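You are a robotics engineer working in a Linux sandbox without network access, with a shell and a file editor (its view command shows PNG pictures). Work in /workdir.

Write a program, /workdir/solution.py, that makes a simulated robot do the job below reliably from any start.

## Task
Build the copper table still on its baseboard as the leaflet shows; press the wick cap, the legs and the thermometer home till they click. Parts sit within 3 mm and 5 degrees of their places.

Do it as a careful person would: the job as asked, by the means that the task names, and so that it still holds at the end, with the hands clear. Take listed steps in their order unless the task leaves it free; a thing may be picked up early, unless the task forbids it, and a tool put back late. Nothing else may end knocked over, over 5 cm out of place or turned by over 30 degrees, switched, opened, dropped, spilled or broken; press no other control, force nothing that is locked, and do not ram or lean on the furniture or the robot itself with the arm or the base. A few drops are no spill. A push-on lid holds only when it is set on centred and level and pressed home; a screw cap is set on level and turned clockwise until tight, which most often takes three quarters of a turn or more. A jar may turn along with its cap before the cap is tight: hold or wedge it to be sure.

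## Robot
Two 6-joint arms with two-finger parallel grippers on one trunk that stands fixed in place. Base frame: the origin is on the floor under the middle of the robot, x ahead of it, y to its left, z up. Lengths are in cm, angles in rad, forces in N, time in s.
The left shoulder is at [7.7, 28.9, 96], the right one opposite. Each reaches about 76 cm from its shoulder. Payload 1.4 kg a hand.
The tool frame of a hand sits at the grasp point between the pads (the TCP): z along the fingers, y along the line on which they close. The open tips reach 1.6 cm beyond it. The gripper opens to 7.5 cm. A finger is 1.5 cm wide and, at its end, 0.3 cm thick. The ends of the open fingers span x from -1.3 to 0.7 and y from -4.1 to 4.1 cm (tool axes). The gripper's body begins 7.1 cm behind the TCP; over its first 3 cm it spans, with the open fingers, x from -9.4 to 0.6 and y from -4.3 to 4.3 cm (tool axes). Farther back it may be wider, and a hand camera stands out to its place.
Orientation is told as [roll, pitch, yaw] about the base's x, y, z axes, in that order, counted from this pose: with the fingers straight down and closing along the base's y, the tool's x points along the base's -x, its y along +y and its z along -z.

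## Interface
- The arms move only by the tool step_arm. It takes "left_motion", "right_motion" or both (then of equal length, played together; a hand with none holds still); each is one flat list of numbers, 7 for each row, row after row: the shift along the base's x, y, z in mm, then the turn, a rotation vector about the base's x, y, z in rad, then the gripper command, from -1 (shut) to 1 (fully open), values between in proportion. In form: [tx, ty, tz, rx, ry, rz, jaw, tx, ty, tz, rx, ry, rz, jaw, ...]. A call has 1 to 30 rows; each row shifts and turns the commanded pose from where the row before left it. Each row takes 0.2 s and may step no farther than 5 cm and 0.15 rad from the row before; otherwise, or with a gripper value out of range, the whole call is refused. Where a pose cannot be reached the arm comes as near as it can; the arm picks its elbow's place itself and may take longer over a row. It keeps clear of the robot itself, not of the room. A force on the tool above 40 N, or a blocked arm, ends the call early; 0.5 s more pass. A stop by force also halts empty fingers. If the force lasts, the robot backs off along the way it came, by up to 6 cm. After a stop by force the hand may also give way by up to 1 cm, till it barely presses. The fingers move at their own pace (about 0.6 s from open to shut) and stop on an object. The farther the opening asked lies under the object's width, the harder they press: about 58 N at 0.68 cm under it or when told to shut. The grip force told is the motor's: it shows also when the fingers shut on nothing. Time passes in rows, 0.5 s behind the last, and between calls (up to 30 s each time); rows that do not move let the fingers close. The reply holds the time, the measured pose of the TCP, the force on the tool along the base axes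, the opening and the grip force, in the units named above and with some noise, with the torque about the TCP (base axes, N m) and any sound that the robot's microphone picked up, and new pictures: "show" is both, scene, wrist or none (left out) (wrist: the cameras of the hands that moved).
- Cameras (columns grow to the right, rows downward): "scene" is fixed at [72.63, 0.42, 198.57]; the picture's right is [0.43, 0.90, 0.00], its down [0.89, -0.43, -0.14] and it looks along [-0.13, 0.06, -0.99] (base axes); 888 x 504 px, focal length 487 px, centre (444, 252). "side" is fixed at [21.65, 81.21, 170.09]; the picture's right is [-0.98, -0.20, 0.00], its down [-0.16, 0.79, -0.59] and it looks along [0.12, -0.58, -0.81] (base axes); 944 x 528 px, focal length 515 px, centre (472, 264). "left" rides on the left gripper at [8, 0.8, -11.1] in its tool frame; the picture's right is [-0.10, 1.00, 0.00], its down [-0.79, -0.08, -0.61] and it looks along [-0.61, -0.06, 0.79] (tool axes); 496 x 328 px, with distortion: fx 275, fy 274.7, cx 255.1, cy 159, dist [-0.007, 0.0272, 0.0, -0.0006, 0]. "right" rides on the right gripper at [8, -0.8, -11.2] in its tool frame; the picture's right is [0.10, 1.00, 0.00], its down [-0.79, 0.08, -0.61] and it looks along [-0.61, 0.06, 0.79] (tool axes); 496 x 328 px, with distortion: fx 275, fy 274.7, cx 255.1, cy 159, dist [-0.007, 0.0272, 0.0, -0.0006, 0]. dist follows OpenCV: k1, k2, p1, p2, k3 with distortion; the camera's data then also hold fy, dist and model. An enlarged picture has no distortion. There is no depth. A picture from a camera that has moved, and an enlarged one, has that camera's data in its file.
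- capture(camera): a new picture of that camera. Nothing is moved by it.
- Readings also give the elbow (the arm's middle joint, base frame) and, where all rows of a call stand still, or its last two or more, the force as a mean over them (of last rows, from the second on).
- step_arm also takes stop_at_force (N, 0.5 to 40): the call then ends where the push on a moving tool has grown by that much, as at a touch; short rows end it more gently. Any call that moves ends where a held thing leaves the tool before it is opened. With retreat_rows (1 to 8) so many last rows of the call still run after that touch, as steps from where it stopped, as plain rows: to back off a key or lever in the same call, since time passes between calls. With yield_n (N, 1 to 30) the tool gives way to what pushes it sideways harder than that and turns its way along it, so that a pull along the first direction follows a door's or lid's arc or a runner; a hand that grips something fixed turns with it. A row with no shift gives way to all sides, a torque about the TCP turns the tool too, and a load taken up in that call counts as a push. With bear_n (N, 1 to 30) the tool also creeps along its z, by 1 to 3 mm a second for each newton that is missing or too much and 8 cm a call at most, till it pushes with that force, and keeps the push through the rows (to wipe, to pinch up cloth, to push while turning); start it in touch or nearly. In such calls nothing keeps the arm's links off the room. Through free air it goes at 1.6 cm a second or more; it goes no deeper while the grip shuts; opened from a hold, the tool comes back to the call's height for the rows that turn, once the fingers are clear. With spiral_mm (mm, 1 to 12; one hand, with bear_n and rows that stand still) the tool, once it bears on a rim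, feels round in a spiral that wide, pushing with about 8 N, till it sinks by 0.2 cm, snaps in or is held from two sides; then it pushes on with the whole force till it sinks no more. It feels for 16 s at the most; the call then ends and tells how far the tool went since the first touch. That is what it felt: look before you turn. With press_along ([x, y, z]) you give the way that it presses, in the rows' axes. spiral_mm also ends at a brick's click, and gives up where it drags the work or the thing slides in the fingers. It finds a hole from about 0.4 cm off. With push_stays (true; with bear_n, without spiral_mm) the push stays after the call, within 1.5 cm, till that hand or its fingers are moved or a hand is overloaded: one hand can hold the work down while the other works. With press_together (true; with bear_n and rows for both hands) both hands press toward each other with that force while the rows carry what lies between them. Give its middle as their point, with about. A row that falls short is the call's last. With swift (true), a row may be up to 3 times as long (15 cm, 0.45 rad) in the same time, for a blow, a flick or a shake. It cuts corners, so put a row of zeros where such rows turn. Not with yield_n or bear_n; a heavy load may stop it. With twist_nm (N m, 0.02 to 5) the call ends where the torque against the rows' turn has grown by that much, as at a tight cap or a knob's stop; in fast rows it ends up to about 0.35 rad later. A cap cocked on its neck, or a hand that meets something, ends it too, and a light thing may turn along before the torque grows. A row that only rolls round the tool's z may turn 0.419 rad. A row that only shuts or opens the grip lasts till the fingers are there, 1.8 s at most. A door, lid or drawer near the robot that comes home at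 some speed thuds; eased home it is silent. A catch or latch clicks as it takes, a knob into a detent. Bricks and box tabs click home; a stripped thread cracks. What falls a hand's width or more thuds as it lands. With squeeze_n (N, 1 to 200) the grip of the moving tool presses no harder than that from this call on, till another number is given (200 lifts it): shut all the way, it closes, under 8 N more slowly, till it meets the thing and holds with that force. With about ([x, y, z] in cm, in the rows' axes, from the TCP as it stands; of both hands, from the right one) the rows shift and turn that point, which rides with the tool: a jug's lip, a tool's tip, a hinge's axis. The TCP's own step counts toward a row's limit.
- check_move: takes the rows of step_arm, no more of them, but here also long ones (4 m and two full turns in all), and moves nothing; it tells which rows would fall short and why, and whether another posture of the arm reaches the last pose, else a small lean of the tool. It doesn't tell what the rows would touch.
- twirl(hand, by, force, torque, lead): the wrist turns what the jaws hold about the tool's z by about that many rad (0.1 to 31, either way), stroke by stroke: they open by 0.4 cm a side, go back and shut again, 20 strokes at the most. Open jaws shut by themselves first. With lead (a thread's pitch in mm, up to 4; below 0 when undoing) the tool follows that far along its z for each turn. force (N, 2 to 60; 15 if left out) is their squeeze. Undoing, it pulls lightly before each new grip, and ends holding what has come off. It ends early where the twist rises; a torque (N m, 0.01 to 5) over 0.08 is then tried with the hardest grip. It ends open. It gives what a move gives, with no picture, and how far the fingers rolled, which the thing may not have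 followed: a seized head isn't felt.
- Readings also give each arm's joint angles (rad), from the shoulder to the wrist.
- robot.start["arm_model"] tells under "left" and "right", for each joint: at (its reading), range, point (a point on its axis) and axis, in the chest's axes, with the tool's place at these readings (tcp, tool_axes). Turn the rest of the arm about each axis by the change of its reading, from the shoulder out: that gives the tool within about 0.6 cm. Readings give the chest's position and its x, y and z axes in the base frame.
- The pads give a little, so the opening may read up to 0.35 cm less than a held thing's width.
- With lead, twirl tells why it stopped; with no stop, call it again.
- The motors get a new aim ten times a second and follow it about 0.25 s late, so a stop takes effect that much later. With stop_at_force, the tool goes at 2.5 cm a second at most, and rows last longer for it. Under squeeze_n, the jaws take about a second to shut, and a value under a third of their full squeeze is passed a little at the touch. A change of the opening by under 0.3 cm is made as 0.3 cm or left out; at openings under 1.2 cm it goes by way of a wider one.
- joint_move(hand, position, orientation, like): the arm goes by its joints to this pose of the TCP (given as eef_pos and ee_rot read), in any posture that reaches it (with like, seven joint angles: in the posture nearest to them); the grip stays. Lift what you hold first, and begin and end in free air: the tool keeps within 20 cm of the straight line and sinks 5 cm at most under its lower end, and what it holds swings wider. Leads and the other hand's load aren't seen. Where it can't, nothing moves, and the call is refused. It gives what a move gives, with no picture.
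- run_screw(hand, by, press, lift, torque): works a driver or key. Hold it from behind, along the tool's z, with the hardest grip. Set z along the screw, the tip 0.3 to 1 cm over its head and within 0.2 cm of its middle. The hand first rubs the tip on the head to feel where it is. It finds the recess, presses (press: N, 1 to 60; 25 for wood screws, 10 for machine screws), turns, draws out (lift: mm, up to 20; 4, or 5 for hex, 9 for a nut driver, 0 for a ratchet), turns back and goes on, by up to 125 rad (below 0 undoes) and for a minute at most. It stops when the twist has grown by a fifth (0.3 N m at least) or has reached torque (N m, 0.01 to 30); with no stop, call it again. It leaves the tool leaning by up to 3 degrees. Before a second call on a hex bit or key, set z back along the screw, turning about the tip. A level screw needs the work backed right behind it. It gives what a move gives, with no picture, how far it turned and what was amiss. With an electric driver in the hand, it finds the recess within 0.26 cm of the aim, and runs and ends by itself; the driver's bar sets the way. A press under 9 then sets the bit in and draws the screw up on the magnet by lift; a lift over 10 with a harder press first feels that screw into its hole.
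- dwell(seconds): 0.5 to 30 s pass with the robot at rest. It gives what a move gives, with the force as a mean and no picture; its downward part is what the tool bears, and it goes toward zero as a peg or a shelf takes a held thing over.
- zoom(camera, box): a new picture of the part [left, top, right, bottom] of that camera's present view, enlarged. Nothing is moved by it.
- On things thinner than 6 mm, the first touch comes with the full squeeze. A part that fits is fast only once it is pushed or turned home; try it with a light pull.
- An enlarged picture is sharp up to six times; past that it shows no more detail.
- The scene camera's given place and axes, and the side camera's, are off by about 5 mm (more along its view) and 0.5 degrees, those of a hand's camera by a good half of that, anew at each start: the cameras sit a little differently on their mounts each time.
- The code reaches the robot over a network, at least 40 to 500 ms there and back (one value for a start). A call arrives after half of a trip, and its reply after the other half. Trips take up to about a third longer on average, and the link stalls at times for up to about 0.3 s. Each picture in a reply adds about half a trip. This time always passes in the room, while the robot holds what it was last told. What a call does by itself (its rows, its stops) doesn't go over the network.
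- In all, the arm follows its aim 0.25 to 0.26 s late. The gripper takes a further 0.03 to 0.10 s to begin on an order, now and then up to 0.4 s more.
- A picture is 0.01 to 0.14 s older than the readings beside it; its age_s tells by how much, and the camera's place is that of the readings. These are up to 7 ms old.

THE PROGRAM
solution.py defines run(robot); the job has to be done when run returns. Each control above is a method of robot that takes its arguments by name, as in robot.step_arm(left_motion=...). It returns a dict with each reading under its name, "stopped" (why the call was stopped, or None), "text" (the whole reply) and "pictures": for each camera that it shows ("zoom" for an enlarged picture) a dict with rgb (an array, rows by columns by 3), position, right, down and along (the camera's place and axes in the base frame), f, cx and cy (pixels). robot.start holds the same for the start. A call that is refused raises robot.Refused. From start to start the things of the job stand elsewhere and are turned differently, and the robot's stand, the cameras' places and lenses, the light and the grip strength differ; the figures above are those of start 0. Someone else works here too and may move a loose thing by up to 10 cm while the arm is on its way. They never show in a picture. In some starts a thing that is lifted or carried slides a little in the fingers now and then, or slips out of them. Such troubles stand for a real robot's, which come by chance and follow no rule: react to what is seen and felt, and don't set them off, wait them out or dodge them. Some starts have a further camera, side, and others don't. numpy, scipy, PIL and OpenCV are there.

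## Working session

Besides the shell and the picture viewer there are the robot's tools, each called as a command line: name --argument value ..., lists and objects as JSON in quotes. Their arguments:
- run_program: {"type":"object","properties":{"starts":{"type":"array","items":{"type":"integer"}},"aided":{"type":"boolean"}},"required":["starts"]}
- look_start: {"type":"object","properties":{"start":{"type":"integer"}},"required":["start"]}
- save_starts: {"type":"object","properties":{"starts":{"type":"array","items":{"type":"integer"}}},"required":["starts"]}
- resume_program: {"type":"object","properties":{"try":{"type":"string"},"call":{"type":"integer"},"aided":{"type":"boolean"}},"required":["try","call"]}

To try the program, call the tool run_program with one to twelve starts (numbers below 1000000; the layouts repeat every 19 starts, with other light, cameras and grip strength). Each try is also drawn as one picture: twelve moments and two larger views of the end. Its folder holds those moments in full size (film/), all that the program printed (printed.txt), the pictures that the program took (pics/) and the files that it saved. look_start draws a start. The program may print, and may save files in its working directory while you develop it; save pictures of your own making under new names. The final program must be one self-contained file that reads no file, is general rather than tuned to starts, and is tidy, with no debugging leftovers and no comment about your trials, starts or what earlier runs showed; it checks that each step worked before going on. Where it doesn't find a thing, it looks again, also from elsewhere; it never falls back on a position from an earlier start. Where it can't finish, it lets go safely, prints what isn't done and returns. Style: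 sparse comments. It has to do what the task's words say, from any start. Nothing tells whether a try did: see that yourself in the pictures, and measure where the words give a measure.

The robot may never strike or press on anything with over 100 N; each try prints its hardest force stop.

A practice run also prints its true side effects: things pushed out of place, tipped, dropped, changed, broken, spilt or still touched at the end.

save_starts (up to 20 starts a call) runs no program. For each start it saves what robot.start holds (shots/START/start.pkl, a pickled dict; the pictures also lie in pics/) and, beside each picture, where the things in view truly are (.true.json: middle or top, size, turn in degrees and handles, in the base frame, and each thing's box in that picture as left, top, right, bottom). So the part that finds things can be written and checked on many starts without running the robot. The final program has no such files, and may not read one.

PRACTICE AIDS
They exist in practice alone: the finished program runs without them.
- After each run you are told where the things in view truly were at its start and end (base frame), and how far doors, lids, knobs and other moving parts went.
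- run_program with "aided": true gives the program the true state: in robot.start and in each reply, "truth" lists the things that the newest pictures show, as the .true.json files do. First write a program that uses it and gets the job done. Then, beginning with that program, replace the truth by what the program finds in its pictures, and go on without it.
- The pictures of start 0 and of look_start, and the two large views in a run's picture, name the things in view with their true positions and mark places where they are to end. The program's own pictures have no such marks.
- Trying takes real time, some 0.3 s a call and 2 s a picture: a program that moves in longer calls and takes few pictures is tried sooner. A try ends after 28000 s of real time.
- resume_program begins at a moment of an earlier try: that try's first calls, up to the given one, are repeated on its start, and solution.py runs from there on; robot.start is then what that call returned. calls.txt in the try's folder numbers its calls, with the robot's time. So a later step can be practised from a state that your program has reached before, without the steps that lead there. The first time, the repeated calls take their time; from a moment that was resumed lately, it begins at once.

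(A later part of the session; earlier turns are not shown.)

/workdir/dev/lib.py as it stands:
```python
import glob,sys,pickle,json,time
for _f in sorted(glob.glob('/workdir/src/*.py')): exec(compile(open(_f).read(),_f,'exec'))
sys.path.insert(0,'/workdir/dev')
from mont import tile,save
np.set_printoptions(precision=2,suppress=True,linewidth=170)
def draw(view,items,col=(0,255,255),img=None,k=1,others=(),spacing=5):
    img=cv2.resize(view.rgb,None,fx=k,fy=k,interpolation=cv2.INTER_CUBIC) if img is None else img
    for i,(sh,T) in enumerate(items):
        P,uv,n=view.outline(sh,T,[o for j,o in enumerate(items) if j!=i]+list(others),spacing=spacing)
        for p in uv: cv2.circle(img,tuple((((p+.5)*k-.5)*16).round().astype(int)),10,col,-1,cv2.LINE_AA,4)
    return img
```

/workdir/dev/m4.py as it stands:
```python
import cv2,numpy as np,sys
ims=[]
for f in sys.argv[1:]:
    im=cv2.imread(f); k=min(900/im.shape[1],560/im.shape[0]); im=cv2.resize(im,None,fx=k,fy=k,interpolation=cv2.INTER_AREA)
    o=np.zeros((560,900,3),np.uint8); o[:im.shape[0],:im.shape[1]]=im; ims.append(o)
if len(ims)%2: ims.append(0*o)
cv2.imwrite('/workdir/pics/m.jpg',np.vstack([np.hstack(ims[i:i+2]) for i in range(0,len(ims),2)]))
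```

```bash
cd /workdir && cat dev/hooks.py && cat dev/x5.py && grep -n "MISHAP" runs/024_*/log.txt | cut -c1-200
```

```text
# development wrapper: logging, overlays, checkpoints
import os,types,traceback,resource
LOG=open('log.txt','w'); T0=time.time(); CALLS=[0]; NOW=[0]; REC=[]
def log(*a):
    print('[%d %.0fs]'%(CALLS[0],NOW[0]),*[np.round(x,2) if isinstance(x,(float,np.ndarray,np.floating)) else x for x in a],file=LOG,flush=True)
def g6(d): return np.r_[np.round(d[:3]*10,1),np.round(d[3:]/DEG,1)]
class Spy:
    def __init__(s,robot): s.r=robot; s.start=robot.start; s.Refused=robot.Refused; s.truth={}
    def __getattr__(s,n):
        def f(**k):
            r=getattr(s.r,n)(**k); CALLS[0]+=1; NOW[0]=r.get('t',NOW[0])
            extra=[l for l in r['text'].split('\n') if not l.startswith(('t:','left_','right_','chest','truth','left joints allow','right joints allow','stops so far'))]
            if n=='step_arm':
                if r['stopped'] or extra: log('   step |',' / '.join([r['stopped'] or '']+extra)[:260])
            elif any('heard' in l for l in extra): log('   heard in',n,extra)
            return r
        return f
_seek=seek; SHOTS=[0]; DRAW=[True]
def seek(views,group,T,prior,others=(),guesses=None):
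    f=_seek(views,group,T,prior,others,guesses); who=sys._getframe(1).f_code.co_name
    if who=='refine': return f
    SHOTS[0]+=1; name=[k for k,s in SHAPES.items() if s is group[0][0]][0]
    log('    seek#%d'%SHOTS[0],who,name,'score %.2f n %d strain %.1f'%(f.score,f.count,f.strain),g6(gap(T,f.T)))
    if DRAW[0]:
        os.makedirs('fits',exist_ok=True)
        ims=[draw(v,[(s,f.T@L) for s,L in group],others=others,spacing=7) for v in views]
        cv2.imwrite('fits/%03d.jpg'%SHOTS[0],tile(ims,len(ims))[...,::-1],[1,85])
    return f
def after(cls,name,say):
    old=getattr(cls,name)
    def new(self,*a,**k):
        try: r=old(self,*a,**k)
        except Mishap as e: log('  !!',name,e); raise
        say(self,r,*a,**k); return r
    setattr(cls,name,new)
def _bear(s,r,T,F):
    R=s.link.readings; h=s.name; log('   bear',F,'dev',g6(gap(T@pose(PAD),s.T@pose(PAD))),'F',R[h+'_contact_force'],R[h+'_torque'],'lean %.0f'%np.degrees(np.arccos(np.clip(-T[2,2],-1,1))))
    REC.append(dict(tag='bear',F=F,hand=h,raw=s.motors(),lead=s.lead.copy(),force=R[h+'_contact_force'],torque=R[h+'_torque'],kind=s.load and s.load.kind))
after(Arm,'bear',_bear); after(Arm,'stroke',lambda s,r,T,F: log('   stroke',F,r,'dev',g6(gap(T@pose(PAD),s.T@pose(PAD)))))
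after(Arm,'lower',lambda s,r,depth,step: log('   lower',r,depth,'F',s.link.readings[s.name+'_contact_force']))
after(Arm,'trim',lambda s,r,T,point=PAD: log('   trim',g6(gap(T@pose(point),s.T@pose(point)))))
_send=Arm.send
def send(s,aims,**k):
    a=dict(tag='send',who=sys._getframe(2).f_code.co_name+'/'+sys._getframe(3).f_code.co_name,hand=s.name,raw0=s.motors(),lead0=s.lead.copy(),aims=np.array(aims)); REC.append(a); r=_send(s,aims,**k); a['raw1']=s.motors(); return r
Arm.send=send
after(Job,'measure',lambda s,r,*a: log('   measure',g6(-r)))
after(Job,'enter',lambda s,r,*a: log('  enter',r))
after(Job,'press',lambda s,r,*a: log('  pressed',r))
after(Job,'carry',lambda s,r,arm,g: log('  carried',arm.load.kind,'w',arm.width,'lean %.0f'%np.degrees(np.arccos(-arm.T[2,2]))))
after(Job,'post',lambda s,r,*a: log('  post',r.name))
after(Job,'calibrate',lambda s,r: log('CAL',r,g6(gap(np.eye(4),s.arms[0].stand))[3:],[list(np.round(a.bias/DEG,1)) for a in s.arms][0][:0],*[np.r_[a.bias/DEG] for a in s.arms]))
after(Job,'choose',lambda s,r,p,*a: sys._getframe(2).f_code.co_name=='fetch' and log('  choose',p.kind,'%.2f'%r.cost,*(r.arm and (r.arm.name,'lean %.0f'%np.degrees(np.arccos(np.clip(-r.hold[2,2],-1,1))),'z %.1f'%apply(r.hold,PAD)[2]) or ())))
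after(Job,'detour',lambda s,r,p,*a: log('  detour',p.kind,r[0],r[1] and r[2][:3,3]))
after(Job,'take',lambda s,r,p,plan: log('  took',p.kind,'w',plan.arm.width,'local',g6(gap(pose(PAD),p.local@plan.hold@pose(PAD)))))
after(Job,'seat',lambda s,r,*a: log('SEATED',g6(r)))
after(Job,'find',lambda s,r,b,cam,sv: log('  find',b.kind,cam.name,'sure' if b.sure else 'UNSURE',b.clarity,b.local is not None and np.r_[b.centre,b.T[2,2]]))
after(Job,'glance',lambda s,r: log('  glance',*['%s%s %.2f'%('' if b.sure else '**',b.kind[:4],b.clarity) for b in s.besides()]))
after(Job,'set_down',lambda s,r,*a: log('  set down'))
after(Job,'recover',lambda s,r,*a: log('  recovered',[(a.width,a.load and a.load.kind) for a in s.arms]))
_adv=Job.advance
def advance(s,part,n):
    log('STEP',part.kind,n,'real %.0f cpu %.0f mem %.0f'%(time.time()-T0,time.process_time(),resource.getrusage(0).ru_maxrss/1024)); pickle.dump((CALLS[0],[(b.kind,b.local is not None and b.T,b.parent and s.things.index(b.parent) if isinstance(b.parent,Body) else None,b.sure,b.clarity,b.clicked) for b in s.things],[(a.bias,a.mount,a.stand,a.lead,a.loose,a.jaw) for a in s.arms],[c.drift for c in s.fixed],s.corners,{s.things.index(b):p for b,p in s.sockets.items()},[(c.lens.T,c.lens.f,c.lens.c,c.lens.size) for c in s.fixed+s.arms],[a.given_mount for a in s.arms]),open('state%d.pkl'%CALLS[0],'wb'))
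    try: _adv(s,part,n)
    except Mishap as e: log('MISHAP',e); raise
Job.advance=advance
NAMES={'still baseboard':'baseboard','spirit burner':'burner','wick cap':'cap','stand leg':'leg','stand ring':'ring','copper boiler':'boiler','herb sieve':'sieve','receiving glass':'glass','copper cooler':'cooler','copper coil':'coil','onion head':'head','dial thermometer':'thermometer','ring rest':'rest','drilled parts block':'block','leaflet':'leaflet'}
def from_truth(t):
    k=NAMES[t['name']]; T=pose([*t['centre'][:2],t['foot_top_z'][0]],rot(EZ*t['yaw']*DEG))
    return k,T@pose({'head':[-4.85,0,0],'cooler':[-1.9,0,0],'leaflet':[0,-9.65,0]}.get(k,[0,0,0]))

_respun=respun
def respun(views,part,others):
    T=_respun(views,part,others); log('   respun %.0f'%np.degrees(heading((inv(part.T)@T)[:,0]))); return T
def resumed(robot,path):
    calls,things,arms,drifts,corners,sockets,lenses,mounts=pickle.load(open(path,'rb')); CALLS[0]=calls
    st=dict(robot.dwell(seconds=0.5)); names=['scene','side'][:len(drifts)]+list(HANDS)
    st['pictures']={n:robot.capture(camera=n)['pictures'][n] for n in names}; robot.start=st
    j=Job(robot); j.corners=corners; j.calibrated=bool(sockets); j.sockets={j.things[i]:p for i,p in sockets.items()}
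    for c,d in zip(j.fixed,drifts): c.drift=d
    for a,s,m in zip(j.arms,arms,mounts): a.bias,a.mount,a.stand,a.lead,a.loose,a.jaw=s; a.given_mount=m; a.drift=a.stand
    for b,(k,T,p,sure,cl,ck) in zip(j.things,things): b.local=None if T is False else T; b.sure,b.clarity,b.clicked=sure,cl,ck
    Ts=[b.local for b in j.things]
    for b,T,t in zip(j.things,Ts,things):
        if t[2] is not None: b.parent,b.local=j.things[t[2]],inv(Ts[t[2]])@T
    return j
exec(open('/workdir/dev/lib.py').read()); exec(open('/workdir/dev/hooks.py').read())
_run=run
def run(robot):
    try: _run(Spy(robot))
    except Exception: log(traceback.format_exc()); print('CRASH')
    log('END real %.0f'%(time.time()-T0)); pickle.dump(REC,open('rec.pkl','wb'))
runs/024_start38/log.txt:531:[535 1006s] MISHAP the right hand does not get to the glass
runs/024_start38/log.txt:644:[645 1240s] MISHAP the coil cannot be set in as it is held
runs/024_start38/log.txt:657:[669 1293s] MISHAP the coil is not where it was
runs/024_start39/log.txt:89:[92 242s] MISHAP the cap is not where it was
runs/024_start39/log.txt:711:[685 1596s] MISHAP the still is not where it was
runs/024_start39/log.txt:788:[752 1778s] MISHAP neither hand can bring the thermometer to its place
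runs/024_start39/log.txt:794:[756 1778s] MISHAP neither hand can bring the thermometer to its place
runs/024_start39/log.txt:800:[760 1778s] MISHAP neither hand can bring the thermometer to its place
runs/024_start39/log.txt:806:[764 1778s] MISHAP neither hand can bring the thermometer to its place
runs/024_start39/log.txt:812:[768 1778s] MISHAP neither hand can bring the thermometer to its place
runs/024_start39/log.txt:818:[772 1778s] MISHAP neither hand can bring the thermometer to its place
runs/024_start39/log.txt:824:[776 1778s] MISHAP neither hand can bring the thermometer to its place
runs/024_start39/log.txt:830:[780 1778s] MISHAP neither hand can bring the thermometer to its place
runs/024_start41/log.txt:114:[136 273s] MISHAP a pose is out of the left arm's reach
runs/024_start41/log.txt:524:[513 878s] MISHAP the sieve is not where it was
runs/024_start41/log.txt:1055:[947 1692s] MISHAP the coil does not go in
runs/024_start44/log.txt:63:[122 422s] MISHAP the left arm was stopped: stopped in row 6 (left hand): the held thing left the tool; the commanded pose is now the measured one
runs/024_start44/log.txt:463:[497 994s] MISHAP neither hand can bring the leg to its place
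runs/024_start44/log.txt:469:[500 994s] MISHAP neither hand can bring the leg to its place
runs/024_start44/log.txt:475:[503 994s] MISHAP neither hand can bring the leg to its place
runs/024_start44/log.txt:481:[506 994s] MISHAP neither hand can bring the leg to its place
runs/024_start44/log.txt:487:[509 994s] MISHAP neither hand can bring the leg to its place
runs/024_start44/log.txt:493:[512 994s] MISHAP neither hand can bring the leg to its place
runs/024_start44/log.txt:499:[515 994s] MISHAP neither hand can bring the leg to its place
runs/024_start44/log.txt:505:[518 994s] MISHAP neither hand can bring the leg to its place
runs/024_start50/log.txt:592:[602 1225s] MISHAP a pose is out of the right arm's reach
runs/024_start51/log.txt:1059:[955 1848s] MISHAP the head does not go in
```

```bash
cd /workdir && awk '/STEP coil 0/{f=1} f{print} /SEATED/{if(f)exit}' runs/024_start41/log.txt | grep -v "seek#.*register" | grep -v "trim" | cut -c1-150 | sed 's/  */ /g' | head -150
```

```text
[681 1179s] STEP coil 0 real 2331 cpu 527 mem 357
[681 1179s] choose coil 1.94 right lean 96 z 9.0
[683 1188s] seek#330 spot coil score 0.57 n 318 strain 3.2 [-0.3 1. 2.7 -1. 0.3 -0.2]
[687 1192s] seek#331 spot coil score 0.48 n 405 strain 23.3 [-0.2 -0.6 1.2 -0.3 4. 4.7]
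[693 1199s] seek#332 gauge coil score 0.49 n 355 strain 0.7 [ 0.4 -0.9 -0.9 -0.1 -0.1 0.5]
[693 1199s] took coil w 1.76 local [-0.3 -0.5 1.3 -0.4 0.1 -0.6]
[696 1207s] seek#333 gauge coil score 0.54 n 347 strain 1.7 [-0.2 1.3 -0.2 -0.1 -0. 0.1]
[696 1207s] carried coil w 1.76 lean 96
[697 1214s] post left
[699 1214s] seek#336 gauge coil score 0.54 n 349 strain 0.0 [ 0. 0. -0.4 -0. 0. -0.1]
[701 1214s] seek#339 measure coil score 0.61 n 403 strain 1.2 [-1.9 0.1 -0.5 0.2 -0.5 0.1]
[701 1214s] measure [-2.7 0.7 89.8 -0.1 -0.7 0.1]
[706 1227s] seek#342 gauge coil score 0.53 n 356 strain 0.0 [ 0.2 0. -0.1 0.1 -0. -0.1]
[708 1227s] seek#345 measure coil score 0.61 n 460 strain 0.1 [-0.3 -0.3 -0.1 0.1 -0.1 0.1]
[708 1227s] measure [ 0.8 0. 80.8 0.2 0.2 0. ]
[711 1236s] seek#348 gauge coil score 0.53 n 356 strain 0.1 [-0.3 -0. 0.1 0.1 0. -0.1]
[713 1236s] seek#351 measure coil score 0.62 n 461 strain 0.1 [ 0.2 -0.2 0.4 -0.1 -0.1 0.1]
[713 1236s] measure [ 0.2 -1.1 79.3 -0. 0.2 0.2]
[716 1245s] seek#354 gauge coil score 0.53 n 354 strain 0.0 [ 0. -0.2 -0. 0.1 0. -0.1]
[718 1245s] seek#357 measure coil score 0.62 n 458 strain 0.1 [-0. 0.2 -0.4 -0.1 -0. 0. ]
[718 1245s] measure [ 0.7 1. 78.9 0.6 0.1 0.5]
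[721 1254s] seek#360 gauge coil score 0.53 n 354 strain 0.1 [ 0.2 0.2 0.1 0.1 0. -0. ]
[723 1254s] seek#363 measure coil score 0.63 n 467 strain 0.1 [-0.1 -0.4 0. -0.1 -0.1 0.1]
[723 1254s] measure [ 0.3 -0.1 77.6 0.4 0.1 0.5]
[726 1265s] lower True 1.76 F [-0.1, -1.3, 0.7]
[729 1268s] seek#366 gauge coil score 0.52 n 330 strain 0.1 [ 0.1 -0.3 0. 0. -0. -0. ]
[731 1268s] seek#369 measure coil score 0.60 n 500 strain 0.1 [-0.3 -0.1 0.1 -0.2 -0.1 0.1]
[731 1268s] measure [-0. -1.7 54.4 -0.3 0.1 0.3]
[734 1279s] seek#372 gauge coil score 0.54 n 327 strain 0.3 [-0.3 0.4 -0.3 0.1 -0.1 -0. ]
[736 1279s] seek#375 measure coil score 0.59 n 501 strain 0.0 [-0.1 -0.1 0.1 -0. 0.1 0. ]
[736 1279s] measure [-0.3 -0.7 54.2 -0. -0.2 0.4]
[741 1292s] lower True 2.82 F [-0.6, -1.3, 0.9]
[744 1294s] seek#378 gauge coil score 0.54 n 167 strain 0.6 [ 0. 0.3 0.3 -0.5 0.3 0. ]
[744 1294s] measure [ 2.1 -0.5 20.2 -0. 0.2 0.2]
[747 1300s] seek#381 gauge coil score 0.56 n 171 strain 0.3 [ 0.4 0.2 0.1 -0.3 0.1 0. ]
[747 1300s] measure [ 1.1 -0.8 20.1 -0.2 0.4 -0.1]
[750 1307s] seek#384 gauge coil score 0.47 n 167 strain 0.3 [ 0.1 0.2 0.2 -0.4 -0.1 0. ]
[750 1307s] measure [ 1.4 -1.1 20. -0.3 -0.1 -0.2]
[753 1311s] seek#387 gauge coil score 0.48 n 159 strain 0.1 [-0.1 -0.1 -0.4 -0.1 0.2 0. ]
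[753 1311s] measure [ 1.4 -0.9 18.7 -0.1 -0.1 0. ]
[756 1316s] seek#390 gauge coil score 0.43 n 143 strain 2.1 [ 0.7 -0.2 1. 0.4 -1.4 -0. ]
[756 1316s] measure [ 3.7 -0.1 17.9 0.8 -1.6 -0.1]
[759 1327s] seek#393 gauge coil score 0.39 n 105 strain 0.6 [ 0.5 -0.1 0.2 0.4 -0.3 -0. ]
[759 1327s] measure [ 3.3 0.3 15.7 0.3 -0.5 0.3]
[761 1334s] lower False 1.57 F [0.2, -1.0, 0.8]
[763 1334s] seek#396 gauge coil score 0.39 n 107 strain 0.3 [-0.1 -0.1 -0.3 0.2 -0.6 0. ]
[763 1334s] measure [ 3.9 1. 15.1 0.8 -1.2 0.4]
[764 1340s] bear 3 dev [ 0. 0.6 -3.7 -0.5 0.4 0.3] F [3.5, 1.0, 1.1] [0.02, -0.2, -0.02] lean 95
[766 1340s] seek#399 gauge coil score 0.35 n 93 strain 1.7 [-0.4 0.1 0.3 -0.6 1.3 0. ]
[766 1340s] measure [ 2.6 -0.6 13.2 -0.4 0.6 0.5]
[766 1340s] enter True
[767 1345s] bear 3 dev [ 0. 0.3 4. -0.1 0.1 0.1] F [2.3, -0.7, 2.3] [-0.05, -0.21, -0.02] lean 95
[768 1347s] bear 0 dev [ 0.1 0.6 1. 0.2 -0.1 0.2] F [1.9, -0.7, -2.1] [0.03, -0.18, 0.01] lean 95
[770 1347s] seek#402 gauge coil score 0.40 n 69 strain 0.4 [ 0.2 -0.1 -0.9 0.1 0.1 -0. ]
[770 1347s] measure [ 1.4 -0.3 10.8 -0.5 0.8 0.5]
[770 1347s] pressed False
[773 1353s] seek#405 gauge coil score 0.51 n 353 strain 1.3 [-0.9 -0.3 -0.5 0.6 -2.5 0.1]
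[775 1353s] seek#408 measure coil score 0.59 n 384 strain 5.1 [-4.7 2.4 0.3 -0.5 0.2 0. ]
[775 1353s] measure [-2.7 0.6 84. -1.3 -0.8 0.5]
[780 1370s] seek#411 gauge coil score 0.51 n 353 strain 0.1 [-0.3 0.1 0.2 0.1 -0.1 -0. ]
[782 1370s] seek#414 measure coil score 0.61 n 454 strain 0.9 [-1.3 1.8 -0.1 -0.2 -0.1 0. ]
[782 1370s] measure [-1.1 2.5 86. 0.4 -0.1 0. ]
[785 1381s] seek#417 gauge coil score 0.52 n 353 strain 0.0 [ 0.1 -0.2 -0.1 -0. -0. -0. ]
[787 1381s] seek#420 measure coil score 0.61 n 464 strain 0.0 [-0.3 0. -0.1 0. 0. 0.1]
[787 1381s] measure [ 0.8 0.4 77.6 0.1 0.2 -0.1]
[790 1390s] seek#423 gauge coil score 0.52 n 355 strain 0.0 [ 0. 0.1 0.1 -0. 0.1 -0. ]
[792 1390s] seek#426 measure coil score 0.60 n 470 strain 0.1 [ 0.2 -0.3 0.1 0. -0.1 0.1]
[792 1390s] measure [ 1.1 0.1 77.4 0.1 0.2 -0.1]
[795 1401s] seek#429 gauge coil score 0.52 n 352 strain 0.1 [ 0.1 -0.2 -0.4 -0. -0.1 -0. ]
[797 1401s] seek#432 measure coil score 0.59 n 477 strain 0.2 [ 0.1 -0. 0.1 -0.3 -0.1 0.1]
[797 1401s] measure [ 0.1 -1.3 74.5 -0.7 0.7 -0. ]
[800 1410s] seek#435 gauge coil score 0.52 n 351 strain 0.1 [-0.2 -0. 0.4 0.1 -0. 0. ]
[802 1410s] seek#438 measure coil score 0.60 n 471 strain 0.1 [ 0.3 -0. -0.1 0.2 -0. 0. ]
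[802 1410s] measure [-0. -0.1 77.1 0.2 0.7 0. ]
[803 1419s] lower False 1.71 F [0.6, -0.4, 1.0]
[803 1419s] enter False
[806 1420s] seek#441 gauge coil score 0.52 n 352 strain 0.0 [-0.2 0.1 -0.1 -0. -0. 0.1]
[808 1420s] seek#444 measure coil score 0.62 n 375 strain 0.1 [-0.3 0.3 0. 0. 0.2 0. ]
[808 1420s] measure [ 0.1 0.8 83.5 0.5 0.8 0.1]
[813 1438s] seek#447 gauge coil score 0.51 n 354 strain 0.0 [-0.1 -0.1 -0.2 0. -0. 0. ]
[815 1438s] seek#450 measure coil score 0.61 n 458 strain 0.1 [-0.2 -0.1 -0.1 -0.2 0. -0. ]
[815 1438s] measure [-1. -1. 78.8 -0. 0.7 0.6]
[818 1448s] seek#453 gauge coil score 0.52 n 356 strain 0.1 [0.2 0. 0.4 0. 0.1 0. ]
[820 1448s] seek#456 measure coil score 0.61 n 457 strain 0.2 [ 0.7 -0.3 -0.2 0. 0.2 -0.1]
[820 1448s] measure [ 0.4 -1.4 78.7 0.2 0.7 0.5]
[823 1459s] seek#459 gauge coil score 0.51 n 354 strain 0.1 [-0.1 0.4 0. 0.1 0.1 0. ]
[825 1459s] seek#462 measure coil score 0.61 n 458 strain 0.3 [-0.5 0.2 0. -0.1 -0.3 0.1]
[825 1459s] measure [ 1.2 -1.5 78.2 0.3 -0.4 -0.1]
[828 1468s] seek#465 gauge coil score 0.51 n 356 strain 0.1 [ 0.2 -0.3 -0.1 -0.1 -0.1 0. ]
[830 1468s] seek#468 measure coil score 0.60 n 475 strain 0.1 [ 0. 0.3 0.4 0.2 -0.1 0. ]
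[830 1468s] measure [ 0. -0.3 77.9 0.3 -0.5 0.1]
[833 1479s] lower True 1.79 F [0.1, 0.3, 0.9]
[836 1480s] seek#471 gauge coil score 0.52 n 338 strain 0.1 [-0.1 0.2 -0.1 -0.1 0.1 -0. ]
[838 1480s] seek#474 measure coil score 0.61 n 502 strain 0.3 [-0. -0.6 0.1 -0.2 -0.2 0.1]
[838 1480s] measure [ 0.4 -1.2 55.4 -0.6 -0.6 0.2]
[841 1492s] seek#477 gauge coil score 0.53 n 329 strain 0.1 [-0.1 -0.2 -0.2 -0. 0. -0. ]
[843 1492s] seek#480 measure coil score 0.59 n 493 strain 0.0 [-0.1 0.3 0.1 0.1 0. 0. ]
[843 1492s] measure [-0.3 -0.4 53.1 -0.4 -0.3 0.2]
[847 1504s] lower True 2.71 F [-0.1, -0.9, 0.7]
[850 1506s] seek#483 gauge coil score 0.54 n 215 strain 0.8 [-0.7 0.2 -0.4 -0.4 0.6 0. ]
[850 1506s] measure [ 2.8 -0.3 22.7 0.1 -0.1 0. ]
[853 1511s] seek#486 gauge coil score 0.51 n 180 strain 0.4 [ 0.6 0.2 0.1 -0.3 0.1 -0. ]
[853 1511s] measure [ 2. -0. 21. 0.3 0.1 -0.4]
[856 1517s] seek#489 gauge coil score 0.49 n 180 strain 0.4 [ 0.6 0.1 0.3 -0.3 0.1 0. ]
[856 1517s] measure [ 1.9 -0.5 21. 0.1 0. -0.5]
[859 1523s] seek#492 gauge coil score 0.47 n 171 strain 0.2 [ 0.1 0.3 0.2 -0.2 0.1 0. ]
[859 1523s] measure [ 1.6 -0.1 19.6 0.2 -0.2 0.1]
[862 1528s] seek#495 gauge coil score 0.41 n 163 strain 0.4 [ 0.3 -0.1 0.5 -0.1 -0.8 -0. ]
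[862 1528s] measure [ 3.1 0.1 18.7 0.2 -0.9 0.4]
[865 1534s] seek#498 gauge coil score 0.37 n 130 strain 0.5 [-0. -0. -0.2 0.2 -0.9 0. ]
[865 1534s] measure [ 4.1 0.2 16.4 0.8 -1.8 0.7]
[868 1541s] lower False 1.64 F [-0.8, -3.0, 2.8]
[870 1541s] seek#501 gauge coil score 0.41 n 108 strain 1.1 [ 0.6 -0.4 0.7 0.5 -0.2 -0. ]
[870 1541s] measure [ 4.9 0.9 15.2 2.1 -2.6 0.9]
[871 1547s] bear 3 dev [-0.1 -0.8 -2. -0.3 0.2 -0.3] F [2.4, 0.5, 2.3] [0.0, -0.26, 0.0] lean 94
[873 1547s] seek#504 gauge coil score 0.36 n 102 strain 0.3 [-0.4 0.1 -0.4 0.1 -0.5 -0. ]
[873 1547s] measure [ 5.2 0.8 13.6 1.9 -2.8 0.6]
[874 1552s] bear 3 dev [-0.1 0.1 -0.6 -0.1 0.1 0.1] F [3.3, -0.1, 2.9] [-0.01, -0.23, 0.01] lean 94
[874 1552s] enter False
[878 1556s] seek#507 gauge coil score 0.54 n 332 strain 0.2 [-0.6 -0.3 -0.5 0.3 0.1 -0.1]
[880 1556s] seek#510 measure coil score 0.59 n 387 strain 13.0 [-7.5 3.5 0.4 -0.9 0.5 0. ]
[880 1556s] measure [-6.3 0.6 82. -0.1 -1.2 0.3]
[885 1570s] seek#513 gauge coil score 0.54 n 333 strain 0.1 [ 0.3 -0. -0.2 -0. 0.1 0. ]
[887 1570s] seek#516 measure coil score 0.61 n 448 strain 0.2 [-0.3 -0. 0.6 -0.2 -0.2 -0. ]
[887 1570s] measure [ 0.6 -0.4 84.3 -0.4 0.2 0.2]
[891 1581s] lower True 2.43 F [0.1, 0.2, 0.9]
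[894 1583s] seek#519 gauge coil score 0.54 n 330 strain 0.0 [-0.1 0.1 0. -0. -0.1 0. ]
[896 1583s] seek#522 measure coil score 0.61 n 497 strain 0.5 [ 0.3 -1. 0.3 -0.3 -0.2 0.1]
[896 1583s] measure [ 1.3 -2.4 55.1 -0.6 -0. -0.6]
[899 1595s] seek#525 gauge coil score 0.54 n 311 strain 0.1 [-0.3 -0. 0.2 0. 0.1 -0. ]
[901 1595s] seek#528 measure coil score 0.55 n 532 strain 0.1 [ 0.1 0.1 -0.4 -0.2 -0.2 0. ]
[901 1595s] measure [ 0.6 -0.8 52.9 -0.3 0.1 -0.6]
[904 1606s] seek#531 gauge coil score 0.53 n 310 strain 0.0 [-0. 0.1 -0.3 0. -0. -0. ]
[906 1606s] seek#534 measure coil score 0.55 n 533 strain 0.1 [0.2 0. 0.3 0.1 0.1 0.1]
[906 1606s] measure [-0.9 0.4 52.3 -0.2 0.3 -0.5]
[909 1618s] seek#537 gauge coil score 0.54 n 321 strain 0.3 [-0.1 -0.5 0.2 -0. -0. 0. ]
[911 1618s] seek#540 measure coil score 0.54 n 542 strain 0.1 [-0.2 0.6 0.1 -0.1 -0.1 0.1]
[911 1618s] measure [-0.1 0.9 54.9 -0.2 -0.3 -0.4]
[916 1633s] lower True 2.89 F [0.1, -0.2, 0.5]
[919 1635s] seek#543 gauge coil score 0.55 n 256 strain 0.8 [ 0.1 0.3 -0.7 -0.2 0.8 0. ]
[919 1635s] measure [ 2.5 -0.9 25.3 -0. -0.3 -0.5]
[922 1641s] seek#546 gauge coil score 0.52 n 181 strain 0.7 [-0.4 0.5 0.5 -0.4 0.2 -0. ]
[922 1641s] measure [ 1.8 -0.1 20.7 0.3 0.3 -0. ]
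[925 1647s] seek#549 gauge coil score 0.54 n 176 strain 0.1 [ 0.1 0. -0. -0.2 0. -0. ]
[925 1647s] measure [ 1.7 -0.4 20.5 0.1 0.4 -0.1]
[928 1653s] seek#552 gauge coil score 0.48 n 171 strain 0.3 [ 0.7 -0. 0.2 -0.1 0.2 -0. ]
[928 1653s] measure [ 2. -0.1 19.2 0.3 0.6 0.1]
[931 1660s] seek#555 gauge coil score 0.42 n 164 strain 0.5 [ 0.1 -0. 0. 0.1 -1. -0. ]
[931 1660s] measure [ 3.2 0.6 18.1 1. -0.6 0.3]
[934 1667s] seek#558 gauge coil score 0.40 n 160 strain 0.2 [-0.1 -0.2 -0.4 -0. -0.4 0. ]
```

```bash
cd /workdir && python3 dev/m4.py runs/024_start41/fits/375.jpg runs/024_start41/fits/378.jpg runs/024_start41/fits/390.jpg runs/024_start41/fits/396.jpg runs/024_start41/fits/402.jpg runs/024_start41/fits/401.jpg
```

```text
(no output)
```

View /workdir/pics/m.jpg

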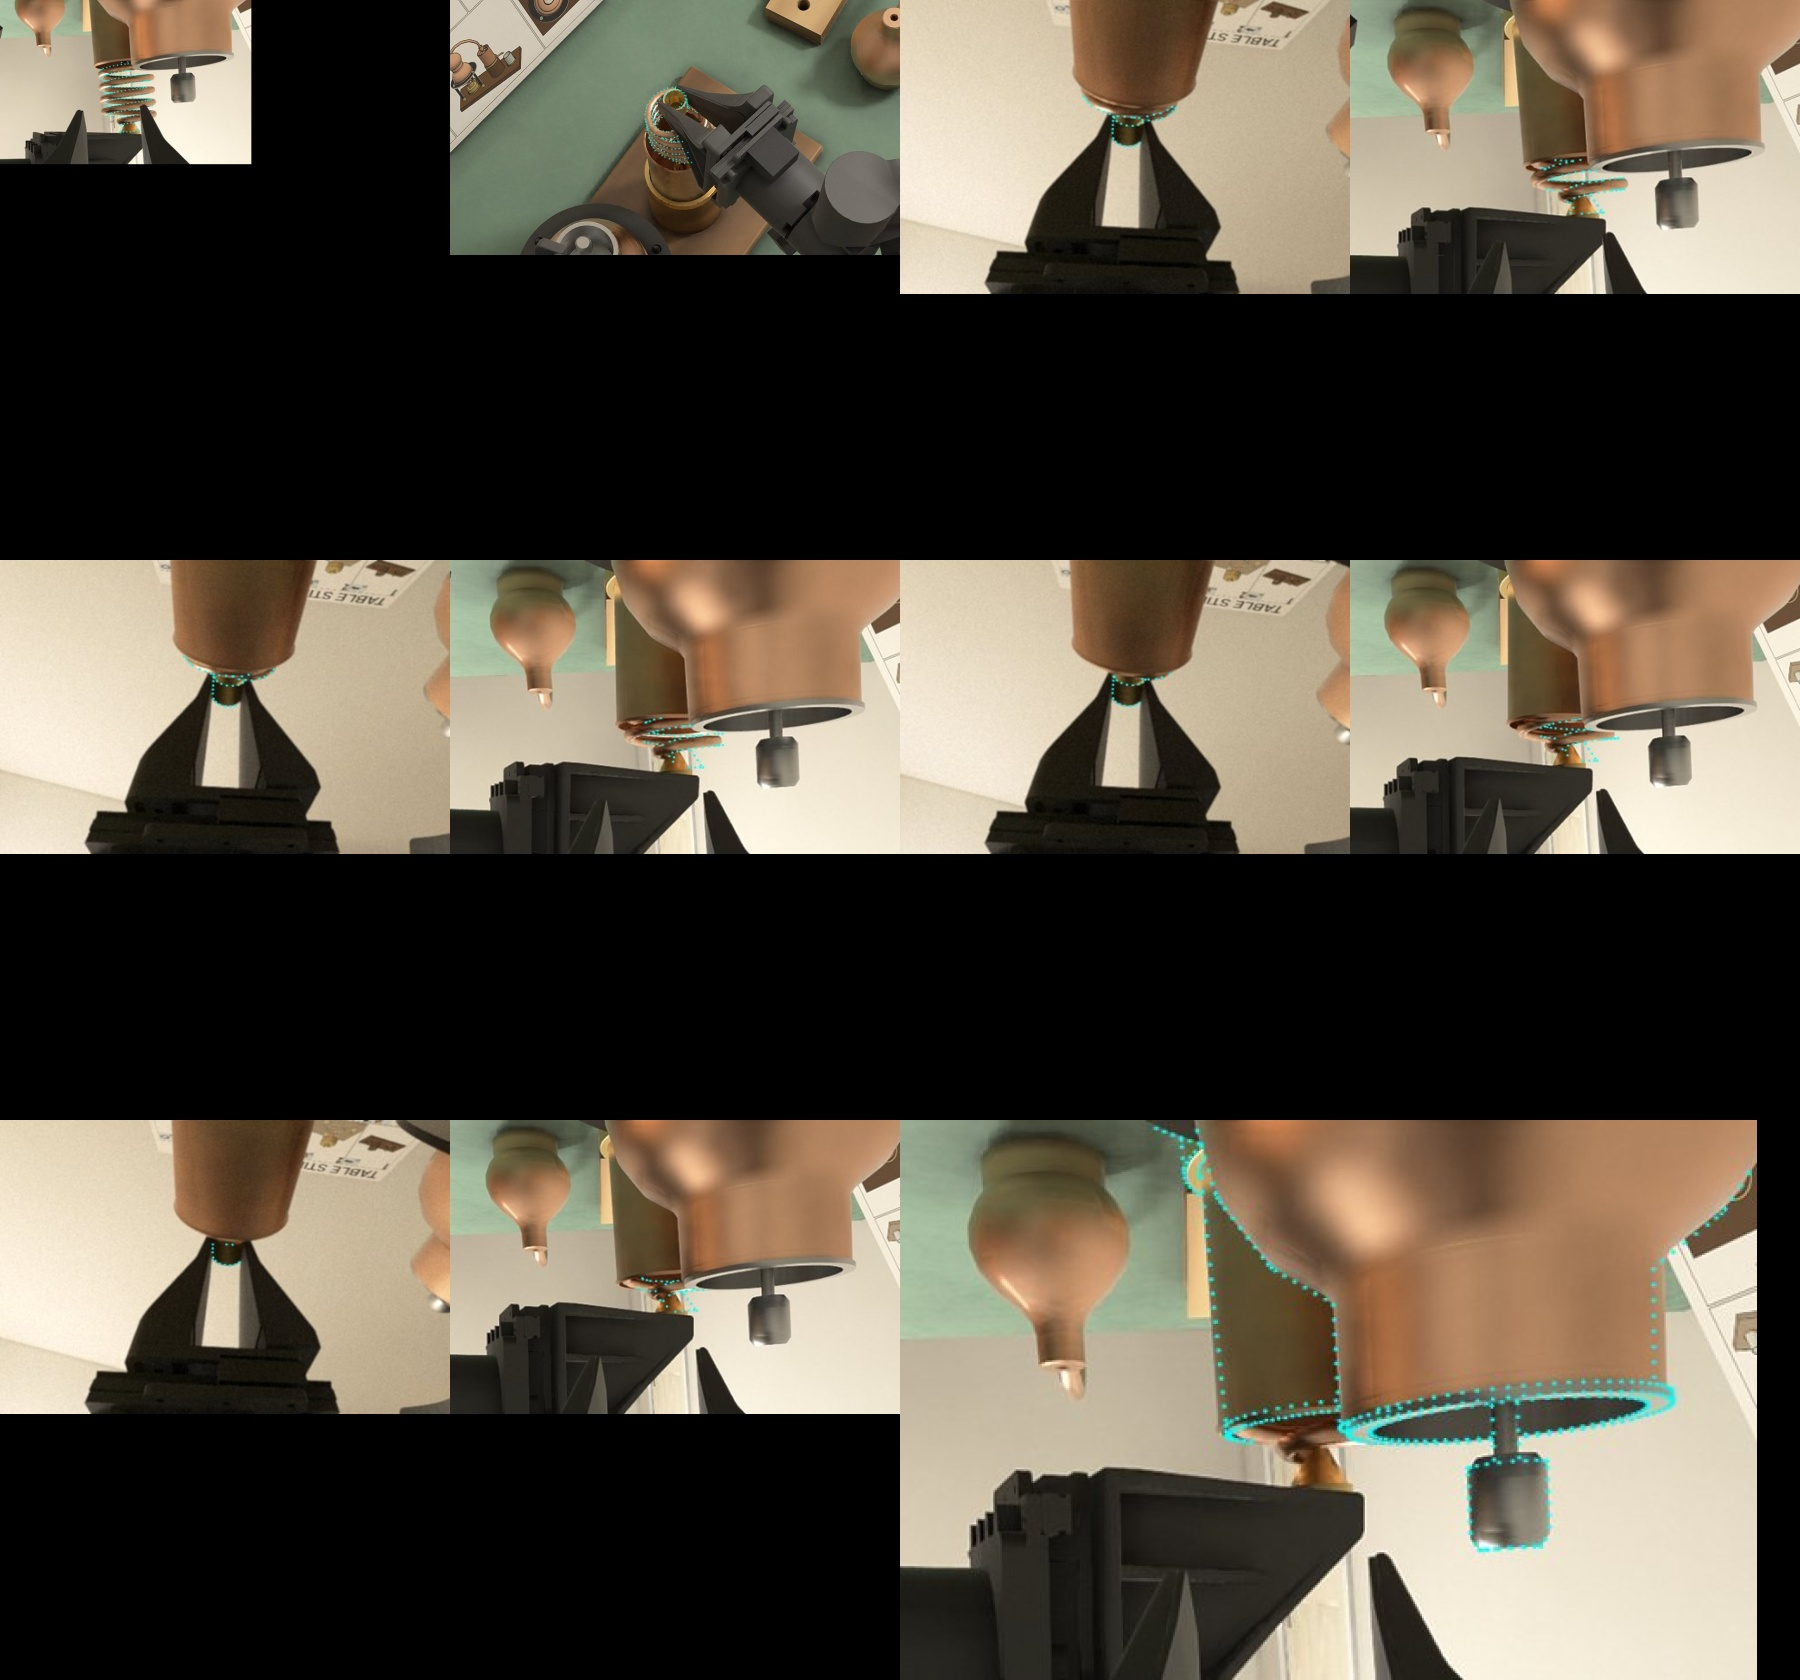

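```bash
cd /workdir && grep -E "seek#(37[0-9]|38[0-9]|39[0-9]|40[0-4]) register" runs/024_start41/log.txt | cut -c1-150 | sed 's/  */ /g'; awk '/STEP head 0/{f=1} f{print} /SEATED/{if(f)exit}' runs/024_start51/log.txt | grep -v "trim" | cut -c1-150 | sed 's/  */ /g' | head -64; python3 dev/m4.py runs/024_start41/fits/376.jpg runs/024_start41/fits/394.jpg
```

```text
[733 1279s] seek#370 register cooler score 0.48 n 58 strain 0.8 [-0.1 1.7 0.7 0. -0. 0. ]
[734 1279s] seek#371 register cooler score 0.63 n 481 strain 0.0 [ 0. 0.1 0.2 -0. -0. 0. ]
[735 1279s] seek#373 register cooler score 0.61 n 702 strain 0.0 [-0. 0.1 0.2 -0. 0. 0. ]
[736 1279s] seek#374 register cooler score 0.21 n 100 strain 5.3 [ 3.8 0.1 0.5 -0.1 -0.3 0.2]
[743 1294s] seek#376 register cooler score 0.46 n 148 strain 3.7 [-2.5 -0. -0.5 -0.4 -0.1 -0. ]
[744 1294s] seek#377 register cooler score 0.59 n 521 strain 0.1 [ 0.1 0.2 -0.1 0. -0.1 0.1]
[746 1300s] seek#379 register cooler score 0.48 n 147 strain 0.4 [-0.4 0.3 0. -0.2 -0.1 0. ]
[747 1300s] seek#380 register cooler score 0.57 n 522 strain 0.0 [-0. 0.2 0. -0. -0. -0. ]
[749 1307s] seek#382 register cooler score 0.48 n 148 strain 1.1 [-0.7 0.2 0.8 -0.2 -0. -0.2]
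[750 1307s] seek#383 register cooler score 0.55 n 521 strain 0.2 [ 0.3 -0.2 0.3 -0.1 0. 0.1]
[752 1311s] seek#385 register cooler score 0.49 n 151 strain 1.0 [-0.4 0.3 0.1 -0.2 -0. -0.2]
[753 1311s] seek#386 register cooler score 0.54 n 525 strain 0.1 [-0.1 0.2 -0.2 0. 0. -0. ]
[755 1316s] seek#388 register cooler score 0.44 n 154 strain 3.4 [-1.2 -0. 1.3 -0.2 0.1 -0.4]
[756 1316s] seek#389 register cooler score 0.54 n 533 strain 0.4 [ 0.3 -0. -0. 0. 0. 0.2]
[758 1327s] seek#391 register cooler score 0.37 n 164 strain 3.3 [-0.5 0.3 1. -0.1 0.1 -0.5]
[759 1327s] seek#392 register cooler score 0.54 n 531 strain 0.1 [-0. 0.3 0.2 -0. -0. 0. ]
[762 1334s] seek#394 register cooler score 0.41 n 166 strain 1.3 [-0. -0. -0.9 -0. 0. -0.3]
[763 1334s] seek#395 register cooler score 0.54 n 524 strain 0.0 [ 0. 0.2 0.2 -0. -0. -0. ]
[765 1340s] seek#397 register cooler score 0.43 n 178 strain 2.3 [-1.7 0.6 -1.6 0.2 -0.2 0.1]
[766 1340s] seek#398 register cooler score 0.54 n 518 strain 0.1 [-0.2 0. -0.2 0.1 0. -0.1]
[769 1347s] seek#400 register cooler score 0.43 n 184 strain 2.5 [ 1.3 0.6 -0.2 0.3 -0.1 0.3]
[770 1347s] seek#401 register cooler score 0.57 n 519 strain 0.3 [-0.3 -0.1 0.2 -0.1 -0. -0.1]
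[772 1353s] seek#403 register cooler score 0.00 n 0 strain 0.0 [0. 0. 0. 0. 0. 0.]
[773 1353s] seek#404 register cooler score 0.67 n 392 strain 0.3 [-0.1 -0.3 -0.4 0.1 0.1 -0.1]
[675 1270s] STEP head 0 real 2468 cpu 583 mem 345
[675 1270s] choose head inf
[675 1270s] detour head 2.32 [44. 53. 74.]
[678 1283s] seek#341 spot head score 0.58 n 159 strain 2.4 [-0.2 -1.8 -1.5 -0.3 -0.4 -0.3]
[681 1287s] seek#342 spot head score 0.58 n 159 strain 0.2 [-0.1 -0.1 0.1 0.2 0.2 -0. ]
[688 1298s] seek#343 gauge head score 0.61 n 150 strain 1.9 [ 0.2 -0.6 -0.2 -0.1 -0.2 2. ]
[688 1298s] took head w 2.23 local [-3.1 -0.1 -2. -1.2 -0.7 -1.8]
[692 1309s] seek#344 gauge head score 0.62 n 139 strain 0.5 [-0.6 2. -0.4 -0.2 -0.4 0.1]
[692 1309s] carried head w 2.21 lean 32
[698 1316s] lower True 1.3 F [-1.9, -1.0, 0.8]
[702 1320s] seek#345 spot head score 0.61 n 153 strain 3.6 [ 0.5 -0.5 -1.9 0.5 0.3 0.2]
[702 1320s] set down
[703 1323s] choose head 0.92 left lean 40 z 8.7
[705 1329s] seek#346 spot head score 0.59 n 134 strain 1.1 [-0. -3. -1.1 0.1 -0. -0.1]
[709 1335s] seek#347 spot head score 0.53 n 222 strain 0.7 [ 0.3 -0.6 0.7 0.1 0.2 -0.2]
[715 1346s] seek#348 gauge head score 0.56 n 208 strain 0.5 [-0.8 0.4 -0. -0.3 -0. -0.5]
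[715 1346s] took head w 2.19 local [ 0. -0.5 -1.9 0.2 -0.4 0.1]
[718 1355s] seek#349 gauge head score 0.54 n 206 strain 1.1 [-0.1 2.1 0.2 -2.4 -0.2 -0.7]
[718 1355s] carried head w 2.19 lean 39
[719 1361s] post right
[720 1361s] seek#350 register sieve score 0.00 n 0 strain 0.0 [0. 0. 0. 0. 0. 0.]
[721 1361s] seek#351 register sieve score 0.56 n 322 strain 2.6 [ 1.9 -1.2 -1.7 -0.2 -0.1 -0.1]
[721 1361s] seek#352 gauge head score 0.54 n 208 strain 0.3 [ 0.2 0.4 0. -0.4 0.2 -0.5]
[722 1361s] seek#353 register sieve score 0.56 n 827 strain 0.6 [-0.3 -0.6 -0.8 0.1 -0.1 0. ]
[723 1361s] seek#354 register sieve score 0.58 n 1001 strain 0.5 [-0.4 -0.4 -0.1 0.1 -0.1 0. ]
[723 1361s] seek#355 measure head score 0.59 n 398 strain 11.4 [-0.4 1.8 1.9 1.6 0.1 1.6]
[723 1361s] measure [ 0.6 2.5 46. -0.7 0.3 0.5]
[726 1375s] seek#356 register sieve score 0.00 n 0 strain 0.0 [0. 0. 0. 0. 0. 0.]
[727 1375s] seek#357 register sieve score 0.54 n 336 strain 0.1 [ 0.2 0.1 0.2 -0. 0. -0.1]
[727 1375s] seek#358 gauge head score 0.55 n 208 strain 0.1 [-0.2 0. 0. -0.1 -0.2 -0. ]
[728 1375s] seek#359 register sieve score 0.53 n 1007 strain 1.3 [ 0.3 -0.9 -1.4 0.2 -0. 0.1]
[729 1375s] seek#360 register sieve score 0.55 n 1019 strain 0.1 [-0.2 -0.3 -0.2 0. -0. 0.1]
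[729 1375s] seek#361 measure head score 0.60 n 485 strain 1.7 [ 0.1 -0.3 0.8 0.8 -0.4 -0.1]
[729 1375s] measure [-0.7 0.5 39.7 0.7 -0.4 0. ]
[731 1386s] seek#362 register sieve score 0.00 n 0 strain 0.0 [0. 0. 0. 0. 0. 0.]
[732 1386s] seek#363 register sieve score 0.55 n 344 strain 0.1 [ 0.2 -0. 0. -0. 0. -0.1]
[732 1386s] seek#364 gauge head score 0.55 n 208 strain 0.2 [ 0.2 0.2 0.1 0.1 -0.2 -0.1]
[733 1386s] seek#365 register sieve score 0.53 n 1025 strain 0.4 [-0.2 -0.3 -0.5 0.1 -0.1 0.1]
[734 1386s] seek#366 register sieve score 0.55 n 1024 strain 0.0 [-0.1 -0.1 -0.2 -0. -0. -0. ]
[734 1386s] seek#367 measure head score 0.56 n 500 strain 0.5 [-0.2 -0.4 0.8 0.4 0.1 0. ]
[734 1386s] measure [ 1.5 -0.5 38.5 1.1 -0.8 0. ]
[736 1397s] seek#368 register sieve score 0.00 n 0 strain 0.0 [0. 0. 0. 0. 0. 0.]
[737 1397s] seek#369 register sieve score 0.53 n 347 strain 0.1 [ 0.1 -0.2 -0.2 -0. 0. -0. ]
[737 1397s] seek#370 gauge head score 0.56 n 207 strain 0.0 [-0.1 0. -0.1 -0.1 -0.1 0. ]
[738 1397s] seek#371 register sieve score 0.52 n 1053 strain 0.3 [ 0.3 -0.4 -0.5 0.1 0.1 -0.1]
[739 1397s] seek#372 register sieve score 0.55 n 1027 strain 0.0 [-0. -0.2 -0.1 -0. 0. 0. ]
[739 1397s] seek#373 measure head score 0.55 n 506 strain 0.1 [ 0.1 -0.1 -0.3 0.1 0.1 0.1]
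[739 1397s] measure [ 0.1 -0.8 36.2 0.5 -0.1 0.1]
[741 1408s] seek#374 register sieve score 0.00 n 0 strain 0.0 [0. 0. 0. 0. 0. 0.]
[742 1408s] seek#375 register sieve score 0.54 n 341 strain 0.1 [-0.1 -0.1 0.1 -0. 0. -0. ]
[742 1408s] seek#376 gauge head score 0.55 n 207 strain 0.1 [ 0. -0.3 0. -0.1 -0. -0. ]
[743 1408s] seek#377 register sieve score 0.52 n 1040 strain 0.1 [-0. -0.2 -0.5 0. -0. -0. ]
[744 1408s] seek#378 register sieve score 0.54 n 1037 strain 0.1 [-0. -0.2 -0.2 -0. 0. 0. ]
[744 1408s] seek#379 measure head score 0.53 n 505 strain 0.2 [-0.2 0.2 0.1 0.3 0. -0. ]
[744 1408s] measure [-0.7 0.4 33.2 0.6 0.3 0.1]
[746 1418s] seek#380 register sieve score 0.00 n 0 strain 0.0 [0. 0. 0. 0. 0. 0.]
[747 1418s] seek#381 register sieve score 0.54 n 335 strain 0.1 [-0.1 -0.1 0.1 0. 0. -0.1]
[747 1418s] seek#382 gauge head score 0.55 n 207 strain 0.0 [-0.1 0. -0.2 0. -0. 0.1]
[748 1418s] seek#383 register sieve score 0.52 n 1039 strain 0.0 [ 0.1 -0. -0.2 -0. -0. 0. ]
[749 1418s] seek#384 register sieve score 0.56 n 1036 strain 0.0 [-0. -0.1 0. 0. -0. -0. ]
[749 1418s] seek#385 measure head score 0.54 n 497 strain 0.2 [ 0.1 -0.1 0.5 0.1 -0.2 0. ]
[749 1418s] measure [-0.1 -0.4 33.9 0.1 0.2 -0. ]
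[751 1428s] lower True 1.29 F [5.2, -2.6, 0.9]
[753 1431s] seek#386 register sieve score 0.00 n 0 strain 0.0 [0. 0. 0. 0. 0. 0.]
```

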